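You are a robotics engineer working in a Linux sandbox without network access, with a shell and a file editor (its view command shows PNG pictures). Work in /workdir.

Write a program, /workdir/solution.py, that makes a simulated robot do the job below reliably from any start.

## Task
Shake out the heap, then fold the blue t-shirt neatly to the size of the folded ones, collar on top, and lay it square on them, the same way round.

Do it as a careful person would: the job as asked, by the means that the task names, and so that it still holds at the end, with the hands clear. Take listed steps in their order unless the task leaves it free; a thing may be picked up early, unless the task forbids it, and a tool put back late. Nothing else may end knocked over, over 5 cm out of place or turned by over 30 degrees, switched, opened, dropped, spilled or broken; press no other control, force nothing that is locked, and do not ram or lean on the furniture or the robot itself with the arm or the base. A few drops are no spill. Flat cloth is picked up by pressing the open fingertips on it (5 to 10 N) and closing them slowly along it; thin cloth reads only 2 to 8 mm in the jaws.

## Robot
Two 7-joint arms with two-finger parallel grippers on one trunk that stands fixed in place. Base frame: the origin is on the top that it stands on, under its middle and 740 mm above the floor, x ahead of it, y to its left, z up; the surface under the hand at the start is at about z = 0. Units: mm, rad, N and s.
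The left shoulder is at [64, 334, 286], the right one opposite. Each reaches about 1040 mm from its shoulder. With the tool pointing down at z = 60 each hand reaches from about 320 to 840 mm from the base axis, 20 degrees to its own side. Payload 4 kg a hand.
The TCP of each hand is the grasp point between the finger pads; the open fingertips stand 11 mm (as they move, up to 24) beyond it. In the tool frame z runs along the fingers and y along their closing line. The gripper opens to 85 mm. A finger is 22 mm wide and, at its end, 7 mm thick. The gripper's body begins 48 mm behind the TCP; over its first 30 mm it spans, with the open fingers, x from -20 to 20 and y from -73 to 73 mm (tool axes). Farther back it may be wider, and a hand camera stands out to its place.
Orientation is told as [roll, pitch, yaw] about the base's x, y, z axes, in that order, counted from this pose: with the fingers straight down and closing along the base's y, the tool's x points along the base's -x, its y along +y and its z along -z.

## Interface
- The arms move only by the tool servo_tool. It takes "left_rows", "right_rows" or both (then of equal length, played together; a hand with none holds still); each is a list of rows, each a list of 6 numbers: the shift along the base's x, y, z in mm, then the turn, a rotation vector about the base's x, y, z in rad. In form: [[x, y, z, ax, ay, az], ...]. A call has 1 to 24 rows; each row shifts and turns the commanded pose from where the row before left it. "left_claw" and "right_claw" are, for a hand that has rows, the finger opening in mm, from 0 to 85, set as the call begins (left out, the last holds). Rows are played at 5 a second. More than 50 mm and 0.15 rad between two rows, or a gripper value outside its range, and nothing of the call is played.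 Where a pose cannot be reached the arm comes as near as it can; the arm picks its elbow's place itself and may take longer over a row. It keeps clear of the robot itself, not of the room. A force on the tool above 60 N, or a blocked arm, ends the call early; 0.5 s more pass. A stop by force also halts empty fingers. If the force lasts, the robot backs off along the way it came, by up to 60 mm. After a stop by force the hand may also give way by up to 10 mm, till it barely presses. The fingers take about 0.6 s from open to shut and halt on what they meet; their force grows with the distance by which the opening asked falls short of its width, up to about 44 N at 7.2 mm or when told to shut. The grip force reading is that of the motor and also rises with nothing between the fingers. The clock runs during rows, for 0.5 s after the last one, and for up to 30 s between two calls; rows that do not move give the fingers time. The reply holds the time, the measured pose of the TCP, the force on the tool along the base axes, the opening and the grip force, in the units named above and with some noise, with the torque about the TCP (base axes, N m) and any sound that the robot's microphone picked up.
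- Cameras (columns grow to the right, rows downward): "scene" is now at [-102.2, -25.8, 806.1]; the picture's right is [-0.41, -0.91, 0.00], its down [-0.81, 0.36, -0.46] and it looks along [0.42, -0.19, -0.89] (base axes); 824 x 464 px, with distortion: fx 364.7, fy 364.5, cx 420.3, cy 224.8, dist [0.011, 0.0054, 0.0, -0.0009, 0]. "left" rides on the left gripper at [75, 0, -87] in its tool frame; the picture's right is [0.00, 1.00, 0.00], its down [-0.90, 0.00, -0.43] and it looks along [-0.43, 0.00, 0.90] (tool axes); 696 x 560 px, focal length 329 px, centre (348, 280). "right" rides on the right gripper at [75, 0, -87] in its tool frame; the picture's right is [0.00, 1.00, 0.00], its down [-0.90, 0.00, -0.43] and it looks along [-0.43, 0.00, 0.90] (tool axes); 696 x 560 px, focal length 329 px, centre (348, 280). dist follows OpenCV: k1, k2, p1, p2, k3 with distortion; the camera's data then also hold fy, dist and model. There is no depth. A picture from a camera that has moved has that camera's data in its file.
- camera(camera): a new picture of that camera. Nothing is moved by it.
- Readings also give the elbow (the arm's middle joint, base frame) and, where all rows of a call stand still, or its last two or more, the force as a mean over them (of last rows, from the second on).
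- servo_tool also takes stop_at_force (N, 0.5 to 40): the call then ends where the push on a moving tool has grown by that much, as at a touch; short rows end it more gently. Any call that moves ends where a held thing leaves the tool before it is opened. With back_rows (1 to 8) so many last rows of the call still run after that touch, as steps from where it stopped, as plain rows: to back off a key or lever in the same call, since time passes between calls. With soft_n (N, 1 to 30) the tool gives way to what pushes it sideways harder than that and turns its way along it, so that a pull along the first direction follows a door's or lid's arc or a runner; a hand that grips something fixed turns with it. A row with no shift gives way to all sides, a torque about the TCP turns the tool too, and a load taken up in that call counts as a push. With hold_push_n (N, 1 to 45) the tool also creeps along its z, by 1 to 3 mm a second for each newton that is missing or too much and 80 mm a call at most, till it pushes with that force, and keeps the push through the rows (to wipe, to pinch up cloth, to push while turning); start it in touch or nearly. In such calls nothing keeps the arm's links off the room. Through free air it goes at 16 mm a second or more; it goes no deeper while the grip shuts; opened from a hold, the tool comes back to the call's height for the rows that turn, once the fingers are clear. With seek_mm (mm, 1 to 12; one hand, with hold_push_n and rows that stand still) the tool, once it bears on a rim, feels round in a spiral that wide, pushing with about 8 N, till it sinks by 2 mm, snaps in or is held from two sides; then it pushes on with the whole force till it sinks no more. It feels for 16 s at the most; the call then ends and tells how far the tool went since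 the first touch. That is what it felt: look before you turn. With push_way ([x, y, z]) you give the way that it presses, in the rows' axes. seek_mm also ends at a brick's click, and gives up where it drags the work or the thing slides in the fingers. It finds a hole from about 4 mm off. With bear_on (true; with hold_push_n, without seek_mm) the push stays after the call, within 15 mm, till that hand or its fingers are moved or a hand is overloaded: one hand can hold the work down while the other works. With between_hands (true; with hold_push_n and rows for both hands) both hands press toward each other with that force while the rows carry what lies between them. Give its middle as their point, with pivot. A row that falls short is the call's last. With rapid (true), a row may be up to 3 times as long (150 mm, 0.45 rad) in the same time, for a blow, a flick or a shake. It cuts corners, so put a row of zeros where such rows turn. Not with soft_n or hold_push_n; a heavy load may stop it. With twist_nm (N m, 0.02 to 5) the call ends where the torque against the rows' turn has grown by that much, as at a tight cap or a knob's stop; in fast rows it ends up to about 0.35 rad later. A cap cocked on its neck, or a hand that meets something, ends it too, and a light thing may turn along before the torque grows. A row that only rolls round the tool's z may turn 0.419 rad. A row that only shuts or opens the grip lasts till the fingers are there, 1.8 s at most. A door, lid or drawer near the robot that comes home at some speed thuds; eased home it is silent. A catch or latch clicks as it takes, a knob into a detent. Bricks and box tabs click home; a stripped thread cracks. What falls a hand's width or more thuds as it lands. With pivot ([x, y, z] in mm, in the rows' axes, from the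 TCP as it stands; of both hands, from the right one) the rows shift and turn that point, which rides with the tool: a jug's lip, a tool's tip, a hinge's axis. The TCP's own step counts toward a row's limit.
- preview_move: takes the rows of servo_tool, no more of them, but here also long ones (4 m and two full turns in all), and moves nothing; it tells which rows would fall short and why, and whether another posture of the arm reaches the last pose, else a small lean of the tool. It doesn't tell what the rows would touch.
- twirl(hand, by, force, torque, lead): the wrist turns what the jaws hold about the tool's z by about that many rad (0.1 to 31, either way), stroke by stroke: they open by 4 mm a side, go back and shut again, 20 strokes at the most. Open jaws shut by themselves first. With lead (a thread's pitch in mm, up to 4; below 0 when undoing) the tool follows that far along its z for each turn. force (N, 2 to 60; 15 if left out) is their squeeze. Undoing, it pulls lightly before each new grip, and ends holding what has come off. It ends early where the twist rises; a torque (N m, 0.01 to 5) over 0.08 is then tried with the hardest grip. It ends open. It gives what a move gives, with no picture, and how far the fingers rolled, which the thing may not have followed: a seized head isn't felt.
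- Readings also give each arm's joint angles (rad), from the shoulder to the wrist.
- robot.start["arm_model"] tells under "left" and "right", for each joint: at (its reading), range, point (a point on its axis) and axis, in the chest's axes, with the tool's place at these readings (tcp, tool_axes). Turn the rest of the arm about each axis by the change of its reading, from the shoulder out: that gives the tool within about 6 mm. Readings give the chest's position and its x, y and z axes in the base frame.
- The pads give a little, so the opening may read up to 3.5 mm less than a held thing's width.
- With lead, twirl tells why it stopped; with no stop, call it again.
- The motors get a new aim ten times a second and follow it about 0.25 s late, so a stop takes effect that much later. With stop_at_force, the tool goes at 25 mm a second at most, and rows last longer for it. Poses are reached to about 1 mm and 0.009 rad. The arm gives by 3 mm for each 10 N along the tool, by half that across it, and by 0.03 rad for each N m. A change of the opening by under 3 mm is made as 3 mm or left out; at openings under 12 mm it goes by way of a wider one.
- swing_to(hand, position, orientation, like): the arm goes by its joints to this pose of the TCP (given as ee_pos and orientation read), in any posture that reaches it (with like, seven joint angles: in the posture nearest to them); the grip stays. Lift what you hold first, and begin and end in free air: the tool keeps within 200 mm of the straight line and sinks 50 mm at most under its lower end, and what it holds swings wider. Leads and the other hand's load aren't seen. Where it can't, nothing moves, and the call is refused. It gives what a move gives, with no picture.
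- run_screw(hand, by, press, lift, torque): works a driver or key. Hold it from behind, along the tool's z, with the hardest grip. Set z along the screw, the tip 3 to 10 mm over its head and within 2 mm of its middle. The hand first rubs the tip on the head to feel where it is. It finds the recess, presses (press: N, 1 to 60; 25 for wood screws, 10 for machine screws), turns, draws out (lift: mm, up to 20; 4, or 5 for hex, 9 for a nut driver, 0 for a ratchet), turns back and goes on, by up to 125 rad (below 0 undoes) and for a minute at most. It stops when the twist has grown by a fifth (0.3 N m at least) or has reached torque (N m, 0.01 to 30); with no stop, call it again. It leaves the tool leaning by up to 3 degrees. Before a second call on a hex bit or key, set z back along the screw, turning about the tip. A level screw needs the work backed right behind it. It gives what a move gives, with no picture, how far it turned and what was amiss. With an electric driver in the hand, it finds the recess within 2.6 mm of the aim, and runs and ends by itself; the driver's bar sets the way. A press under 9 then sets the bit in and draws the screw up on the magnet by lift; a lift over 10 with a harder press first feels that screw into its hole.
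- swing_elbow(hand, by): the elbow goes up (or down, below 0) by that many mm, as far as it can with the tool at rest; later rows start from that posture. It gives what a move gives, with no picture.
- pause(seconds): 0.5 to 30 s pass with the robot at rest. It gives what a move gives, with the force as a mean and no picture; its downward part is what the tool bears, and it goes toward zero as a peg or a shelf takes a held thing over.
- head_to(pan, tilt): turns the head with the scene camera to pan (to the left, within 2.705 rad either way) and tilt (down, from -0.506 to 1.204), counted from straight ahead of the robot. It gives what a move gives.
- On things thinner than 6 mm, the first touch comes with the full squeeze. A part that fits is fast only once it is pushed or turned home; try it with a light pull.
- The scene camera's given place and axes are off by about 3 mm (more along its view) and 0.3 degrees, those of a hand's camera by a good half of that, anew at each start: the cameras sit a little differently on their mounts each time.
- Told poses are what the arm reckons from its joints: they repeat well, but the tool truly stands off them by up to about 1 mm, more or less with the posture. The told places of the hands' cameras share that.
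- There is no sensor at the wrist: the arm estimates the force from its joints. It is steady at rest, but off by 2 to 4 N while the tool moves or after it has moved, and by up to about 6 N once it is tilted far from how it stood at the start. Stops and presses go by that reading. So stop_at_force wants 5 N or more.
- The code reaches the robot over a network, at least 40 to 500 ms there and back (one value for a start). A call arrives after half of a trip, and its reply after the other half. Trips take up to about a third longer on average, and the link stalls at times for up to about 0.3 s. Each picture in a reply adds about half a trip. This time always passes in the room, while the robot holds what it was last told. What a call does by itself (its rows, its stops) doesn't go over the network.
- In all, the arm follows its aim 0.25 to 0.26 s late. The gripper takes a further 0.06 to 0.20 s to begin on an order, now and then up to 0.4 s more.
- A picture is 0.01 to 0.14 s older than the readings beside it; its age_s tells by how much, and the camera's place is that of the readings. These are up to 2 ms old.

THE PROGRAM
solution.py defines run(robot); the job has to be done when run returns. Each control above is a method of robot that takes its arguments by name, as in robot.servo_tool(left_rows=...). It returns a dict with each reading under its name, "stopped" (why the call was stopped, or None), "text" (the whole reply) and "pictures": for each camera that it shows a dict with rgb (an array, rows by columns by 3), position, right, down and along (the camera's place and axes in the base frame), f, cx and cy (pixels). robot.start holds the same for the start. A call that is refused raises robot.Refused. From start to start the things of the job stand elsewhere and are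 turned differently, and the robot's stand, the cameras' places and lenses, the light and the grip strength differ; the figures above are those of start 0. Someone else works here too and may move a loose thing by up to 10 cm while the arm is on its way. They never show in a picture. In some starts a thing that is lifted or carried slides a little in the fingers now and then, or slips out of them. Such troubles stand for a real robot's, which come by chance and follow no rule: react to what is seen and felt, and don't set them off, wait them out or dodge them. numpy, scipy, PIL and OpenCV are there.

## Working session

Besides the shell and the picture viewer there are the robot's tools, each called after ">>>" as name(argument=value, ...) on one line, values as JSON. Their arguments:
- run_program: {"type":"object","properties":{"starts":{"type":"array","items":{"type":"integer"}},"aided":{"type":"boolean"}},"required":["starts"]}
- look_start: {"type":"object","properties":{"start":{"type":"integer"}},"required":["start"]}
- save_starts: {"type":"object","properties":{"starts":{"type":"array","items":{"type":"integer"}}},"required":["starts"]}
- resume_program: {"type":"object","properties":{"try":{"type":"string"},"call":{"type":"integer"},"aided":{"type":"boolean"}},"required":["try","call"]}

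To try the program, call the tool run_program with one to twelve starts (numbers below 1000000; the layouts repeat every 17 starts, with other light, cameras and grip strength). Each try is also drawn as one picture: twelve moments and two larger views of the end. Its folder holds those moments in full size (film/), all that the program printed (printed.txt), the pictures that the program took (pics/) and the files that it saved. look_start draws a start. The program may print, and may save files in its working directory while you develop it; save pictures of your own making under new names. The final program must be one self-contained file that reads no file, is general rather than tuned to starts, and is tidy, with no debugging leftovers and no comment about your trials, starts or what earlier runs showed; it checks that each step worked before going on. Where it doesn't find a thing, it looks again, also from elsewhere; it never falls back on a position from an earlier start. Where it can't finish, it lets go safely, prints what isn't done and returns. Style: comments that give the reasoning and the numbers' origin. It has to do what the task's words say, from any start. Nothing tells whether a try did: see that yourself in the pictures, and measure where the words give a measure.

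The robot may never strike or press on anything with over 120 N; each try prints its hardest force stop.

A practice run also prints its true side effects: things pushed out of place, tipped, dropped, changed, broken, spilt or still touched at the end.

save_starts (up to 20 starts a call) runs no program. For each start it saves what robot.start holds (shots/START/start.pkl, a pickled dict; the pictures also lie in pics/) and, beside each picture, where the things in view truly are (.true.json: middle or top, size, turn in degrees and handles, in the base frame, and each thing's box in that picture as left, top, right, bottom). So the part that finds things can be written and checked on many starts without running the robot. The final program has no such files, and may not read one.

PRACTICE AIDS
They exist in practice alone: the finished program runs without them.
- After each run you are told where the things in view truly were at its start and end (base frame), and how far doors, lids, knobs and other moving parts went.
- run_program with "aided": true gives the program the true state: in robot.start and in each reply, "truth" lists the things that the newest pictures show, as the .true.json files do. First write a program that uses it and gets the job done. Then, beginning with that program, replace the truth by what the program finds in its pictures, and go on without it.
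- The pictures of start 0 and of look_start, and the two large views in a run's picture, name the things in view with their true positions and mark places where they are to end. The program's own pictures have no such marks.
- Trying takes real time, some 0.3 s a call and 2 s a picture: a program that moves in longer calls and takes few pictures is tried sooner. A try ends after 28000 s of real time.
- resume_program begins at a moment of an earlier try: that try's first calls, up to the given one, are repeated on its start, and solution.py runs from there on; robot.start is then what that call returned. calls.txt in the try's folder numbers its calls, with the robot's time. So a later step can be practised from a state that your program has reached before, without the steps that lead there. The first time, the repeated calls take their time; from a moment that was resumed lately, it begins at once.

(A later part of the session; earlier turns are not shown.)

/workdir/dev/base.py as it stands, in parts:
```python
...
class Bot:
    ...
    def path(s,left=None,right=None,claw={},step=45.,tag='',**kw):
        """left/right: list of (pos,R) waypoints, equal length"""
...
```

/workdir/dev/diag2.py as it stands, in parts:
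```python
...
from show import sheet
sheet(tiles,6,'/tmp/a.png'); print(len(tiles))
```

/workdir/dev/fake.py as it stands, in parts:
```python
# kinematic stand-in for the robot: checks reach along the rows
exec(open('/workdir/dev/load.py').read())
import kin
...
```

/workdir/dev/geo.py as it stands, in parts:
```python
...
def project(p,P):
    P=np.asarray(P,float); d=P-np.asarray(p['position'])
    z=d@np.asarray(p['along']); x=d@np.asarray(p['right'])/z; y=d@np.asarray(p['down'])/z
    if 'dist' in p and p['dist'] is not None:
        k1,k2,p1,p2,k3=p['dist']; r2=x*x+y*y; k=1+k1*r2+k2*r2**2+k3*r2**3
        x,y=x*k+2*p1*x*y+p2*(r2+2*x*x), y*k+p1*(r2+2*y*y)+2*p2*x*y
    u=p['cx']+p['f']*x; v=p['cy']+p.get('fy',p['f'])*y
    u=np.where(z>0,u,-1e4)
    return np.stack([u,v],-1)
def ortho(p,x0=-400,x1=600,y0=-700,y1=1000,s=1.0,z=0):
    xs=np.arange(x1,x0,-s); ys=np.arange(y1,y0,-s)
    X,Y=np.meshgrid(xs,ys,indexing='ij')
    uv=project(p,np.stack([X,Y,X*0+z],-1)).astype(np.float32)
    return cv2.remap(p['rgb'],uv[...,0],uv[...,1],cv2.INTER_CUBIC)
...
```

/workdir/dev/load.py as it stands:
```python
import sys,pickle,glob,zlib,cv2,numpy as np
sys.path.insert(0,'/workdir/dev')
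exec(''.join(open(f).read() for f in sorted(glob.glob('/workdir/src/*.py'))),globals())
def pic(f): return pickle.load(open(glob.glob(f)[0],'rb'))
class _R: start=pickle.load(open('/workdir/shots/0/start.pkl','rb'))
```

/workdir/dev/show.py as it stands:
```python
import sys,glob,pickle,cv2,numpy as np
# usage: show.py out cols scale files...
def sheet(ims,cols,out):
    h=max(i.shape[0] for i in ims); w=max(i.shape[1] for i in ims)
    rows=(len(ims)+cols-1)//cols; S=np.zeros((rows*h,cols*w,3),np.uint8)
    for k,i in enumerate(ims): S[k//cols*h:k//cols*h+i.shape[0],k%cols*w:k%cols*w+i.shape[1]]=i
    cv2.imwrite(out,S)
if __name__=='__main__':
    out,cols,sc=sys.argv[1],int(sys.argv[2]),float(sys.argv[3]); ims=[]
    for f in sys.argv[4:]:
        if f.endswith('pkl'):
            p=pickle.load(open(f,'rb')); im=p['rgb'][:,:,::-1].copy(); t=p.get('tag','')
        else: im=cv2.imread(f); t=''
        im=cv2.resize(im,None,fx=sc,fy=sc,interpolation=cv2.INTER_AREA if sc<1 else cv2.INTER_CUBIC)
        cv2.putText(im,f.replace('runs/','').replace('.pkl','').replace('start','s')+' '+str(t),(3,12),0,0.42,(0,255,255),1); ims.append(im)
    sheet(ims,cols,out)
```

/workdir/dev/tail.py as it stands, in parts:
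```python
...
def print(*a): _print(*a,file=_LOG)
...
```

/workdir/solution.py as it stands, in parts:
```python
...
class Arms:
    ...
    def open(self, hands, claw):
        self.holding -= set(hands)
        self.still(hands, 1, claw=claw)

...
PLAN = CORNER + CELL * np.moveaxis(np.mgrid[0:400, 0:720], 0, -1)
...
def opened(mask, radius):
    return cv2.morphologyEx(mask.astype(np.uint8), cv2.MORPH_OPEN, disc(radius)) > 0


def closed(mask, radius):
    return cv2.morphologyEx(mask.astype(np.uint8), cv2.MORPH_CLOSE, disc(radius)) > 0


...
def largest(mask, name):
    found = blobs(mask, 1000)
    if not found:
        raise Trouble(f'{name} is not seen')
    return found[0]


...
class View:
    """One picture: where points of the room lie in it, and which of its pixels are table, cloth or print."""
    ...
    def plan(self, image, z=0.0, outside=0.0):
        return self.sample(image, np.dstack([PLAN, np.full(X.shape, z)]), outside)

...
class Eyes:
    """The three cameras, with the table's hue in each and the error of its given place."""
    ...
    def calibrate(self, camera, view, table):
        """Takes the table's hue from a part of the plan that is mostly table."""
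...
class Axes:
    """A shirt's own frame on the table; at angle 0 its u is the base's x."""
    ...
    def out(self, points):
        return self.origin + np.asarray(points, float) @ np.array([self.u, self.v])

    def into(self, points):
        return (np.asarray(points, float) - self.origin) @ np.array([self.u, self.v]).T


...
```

View /workdir/runs/041_start201/film.png

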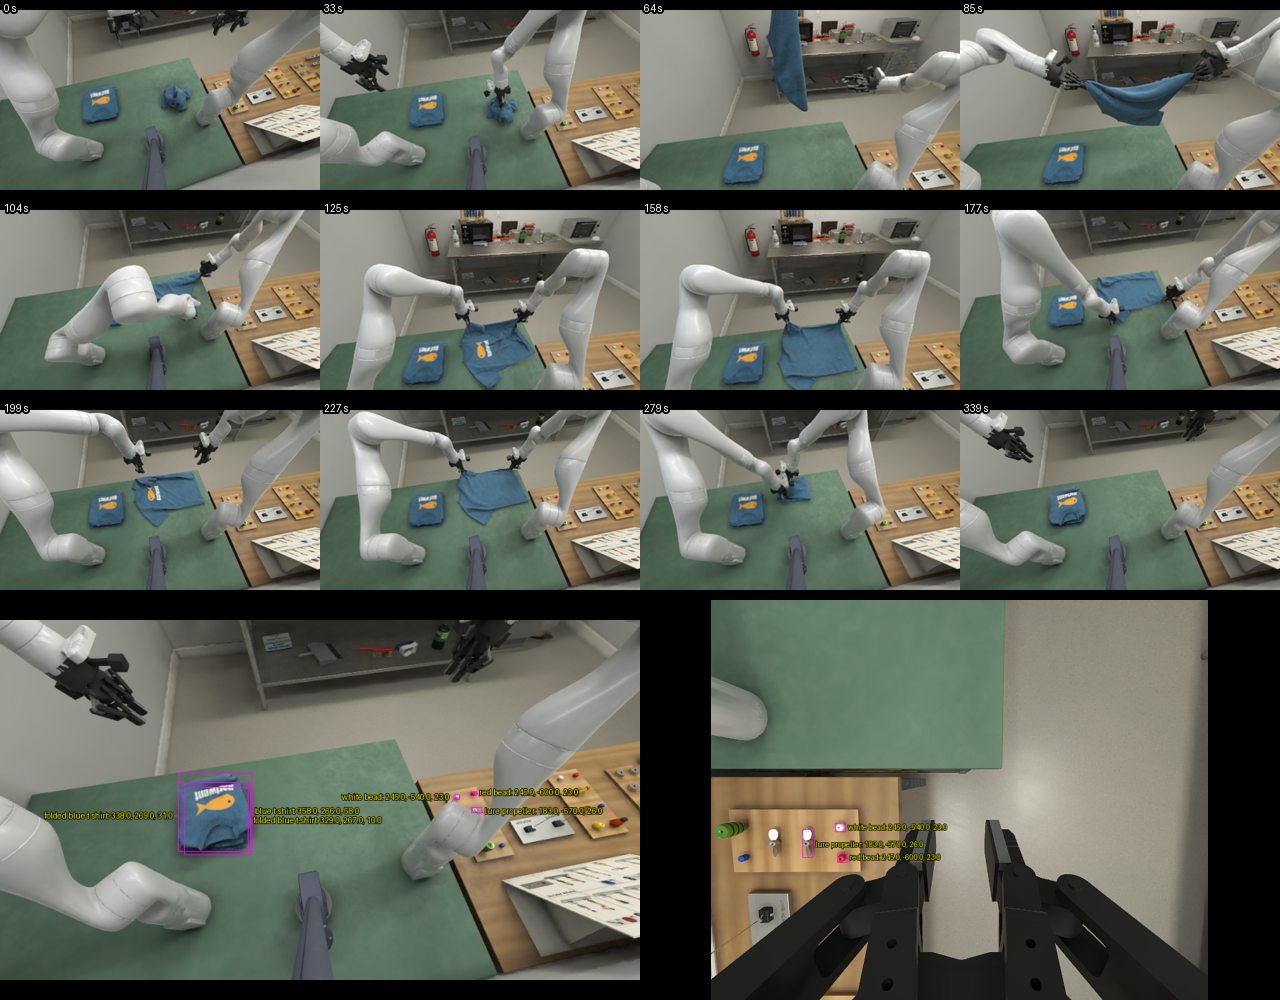

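```bash
cd /workdir && cat > dev/verify.py <<'EOF'
exec(open('dev/load.py').read())
import json,os
from geo import ortho
from show import sheet
# start: shirt middle, neck, top pile shirt's middle and turn (209: from the lower shirt's place)
T={201:((358,266),(234,254,43),(338,269),88),202:((320,279),(200,303,46),(323,282),72),203:((345,203),(223,239,43),(337,203),80),
204:((389,309),(268,305,43),(389,309),102),205:((352,193),(240,188,43),(351,193),100),206:((379,299),(266,326,34),(389,298),85),
207:((282,393),(152,385,29),(280,388),87),208:((348,262),(216,278,43),(339,254),86),209:((391,246),(262,223,35),(383,251),101),
210:((320,194),(201,247,35),(317,193),75),211:((336,304),(219,327,42),(334,308),79),212:((325,321),(203,303,26),(333,320),105)}
tiles=[]
for s,(mid,neck,c,turn) in T.items():
    f=sorted(glob.glob(f'runs/041_start{s}/pics/*_left.png'),key=lambda f:int(os.path.basename(f).split('_')[0]))[-1]
    p=json.load(open(f[:-3]+'json')); p['rgb']=cv2.imread(f)[:,:,::-1].copy(); p['position']=np.array(p['position'])
    g=Axes(c,np.radians(turn)); view=View(p); e=Eyes(None); d=np.linalg.norm(PLAN-c,axis=2)
    e.calibrate('left',view,(d>190)&(d<260)&(X<490)&(Y<c[1]+60))
    top=largest(ndimage.binary_fill_holes(closed(opened(view.plan(view.blue,52,-1)>0,2),2))&(d<230),'x')
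    u,v=g.into(PLAN[top]).T
    print(s,'outline over: sides %5.0f %5.0f collar %5.0f fold %5.0f'%(-u.min()-107.5,u.max()-107.5,-v.min()-122,v.max()-122),'| size %3.0f x %3.0f'%(np.ptp(u),np.ptp(v)),'| true middle off',g.into(mid).round(),'neck',(g.into(neck[:2])+[0,122]).round(),'z',neck[2])
    k=0.8; im=ortho(p,c[0]-180,c[0]+180,c[1]-180,c[1]+180,k,55); im=np.clip(im*(130/np.median(im)),0,255).astype(np.uint8)[:,:,::-1].copy()
    px=lambda q:(int((c[1]+180-q[1])/k),int((c[0]+180-q[0])/k))
    for m,col in((0,(0,0,255)),(25,(0,255,255))): cv2.polylines(im,[np.array([px(g.out([i*(107.5+m),j*(122+m)])) for i,j in((1,1),(1,-1),(-1,-1),(-1,1))])],True,col,1)
    cv2.circle(im,px(neck),3,(255,0,255),-1); cv2.putText(im,str(s),(4,18),0,0.6,(0,0,0),2); tiles.append(im)
sheet(tiles,4,'/tmp/a.png')
EOF
python3 dev/verify.py; cmp solution.py runs/041_start201/solution.py && echo same
```

```text
201 outline over: sides    12     1 collar     1 fold    12 | size 227 x 257 | true middle off [-2. 20.] neck [-19.  19.] z 43
202 outline over: sides     4    -4 collar     8 fold    -9 | size 215 x 244 | true middle off [-4. -2.] neck [-18.  -1.] z 46
203 outline over: sides     2     5 collar     2 fold     8 | size 222 x 254 | true middle off [1. 8.] neck [16.  3.] z 43
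204 outline over: sides     4    -5 collar     9 fold    -2 | size 214 x 251 | true middle off [0. 0.] neck [21.  3.] z 43
205 outline over: sides    13    10 collar     1 fold     7 | size 238 x 253 | true middle off [-0.  1.] neck [14. 12.] z 43
206 outline over: sides     7     7 collar     8 fold   -11 | size 229 x 241 | true middle off [  0. -10.] neck [17. -3.] z 34
207 outline over: sides   -12     1 collar    14 fold     2 | size 204 x 260 | true middle off [5. 2.] neck [-10.  -6.] z 29
208 outline over: sides    -8     6 collar    12 fold     8 | size 212 x 264 | true middle off [9. 8.] neck [15. -2.] z 43
209 outline over: sides    10     7 collar     5 fold     5 | size 231 x 255 | true middle off [-6.  7.] neck [-4. -2.] z 35
210 outline over: sides    -7    -1 collar    13 fold     6 | size 207 x 263 | true middle off [2. 3.] neck [22. -4.] z 35
211 outline over: sides     2     6 collar     7 fold    -1 | size 223 x 250 | true middle off [-4.  3.] neck [-3.  5.] z 42
212 outline over: sides    -4    11 collar    14 fold    -8 | size 222 x 250 | true middle off [ 3. -7.] neck [17. -8.] z 26
same
```

View /tmp/a.png

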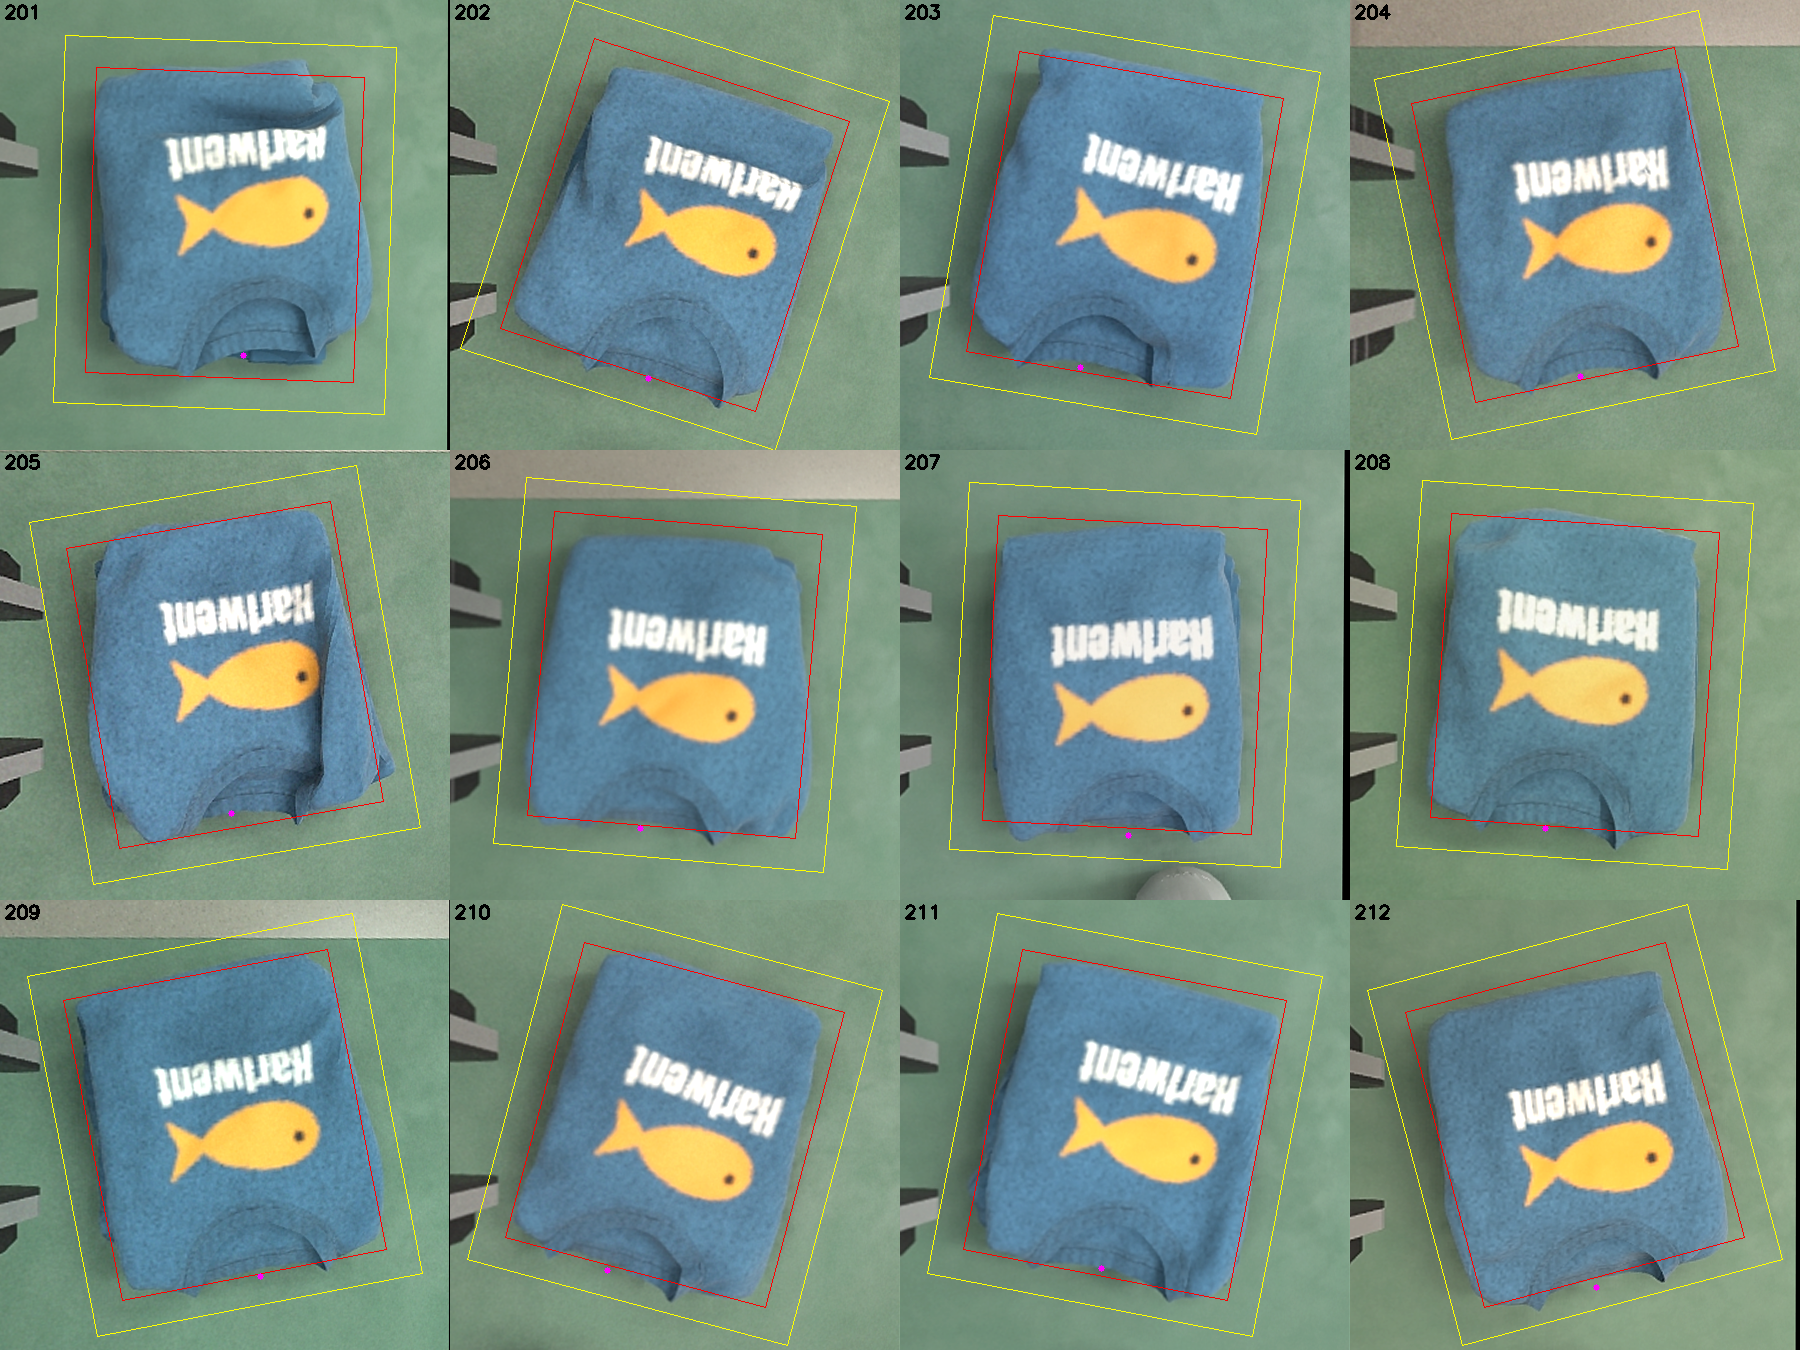

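```bash
cd /workdir && python3 -m py_compile solution.py && echo compiles && wc -l solution.py && grep -nE "open\(|imwrite|imread|pickle|np\.load|np\.save|truth|dbg" solution.py; ls -la solution.py; d=$(ls -d */*041* 2>/dev/null | head -20); echo "$d"; find . -path '*041*' -name 'solution.py' -exec md5sum {} + 2>/dev/null | head; md5sum solution.py
```

```text
compiles
1242 solution.py
217:    def open(self, hands, claw):
223:        self.open(hands, claw)
256:            self.open(spots, claw)
737:            arms.open([hand], 50)
751:            arms.open([free], 85)
802:            arms.open([free], 85)
1212:        arms.open(HANDS, 50)
-rw-r--r-- 1 agent agent 63233 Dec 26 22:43 solution.py
runs/041_start201
runs/041_start202
runs/041_start203
runs/041_start204
runs/041_start205
runs/041_start206
runs/041_start207
runs/041_start208
runs/041_start209
runs/041_start210
runs/041_start211
runs/041_start212
shots/1041
5326f3672ba3808f74d6ff00bb8aecbb  ./runs/041_start201/solution.py
5326f3672ba3808f74d6ff00bb8aecbb  ./runs/041_start204/solution.py
5326f3672ba3808f74d6ff00bb8aecbb  ./runs/041_start202/solution.py
5326f3672ba3808f74d6ff00bb8aecbb  ./runs/041_start211/solution.py
5326f3672ba3808f74d6ff00bb8aecbb  ./runs/041_start206/solution.py
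5326f3672ba3808f74d6ff00bb8aecbb  ./runs/041_start205/solution.py
5326f3672ba3808f74d6ff00bb8aecbb  ./runs/041_start203/solution.py
5326f3672ba3808f74d6ff00bb8aecbb  ./runs/041_start209/solution.py
5326f3672ba3808f74d6ff00bb8aecbb  ./runs/041_start210/solution.py
5326f3672ba3808f74d6ff00bb8aecbb  ./runs/041_start207/solution.py
5326f3672ba3808f74d6ff00bb8aecbb  solution.py
```

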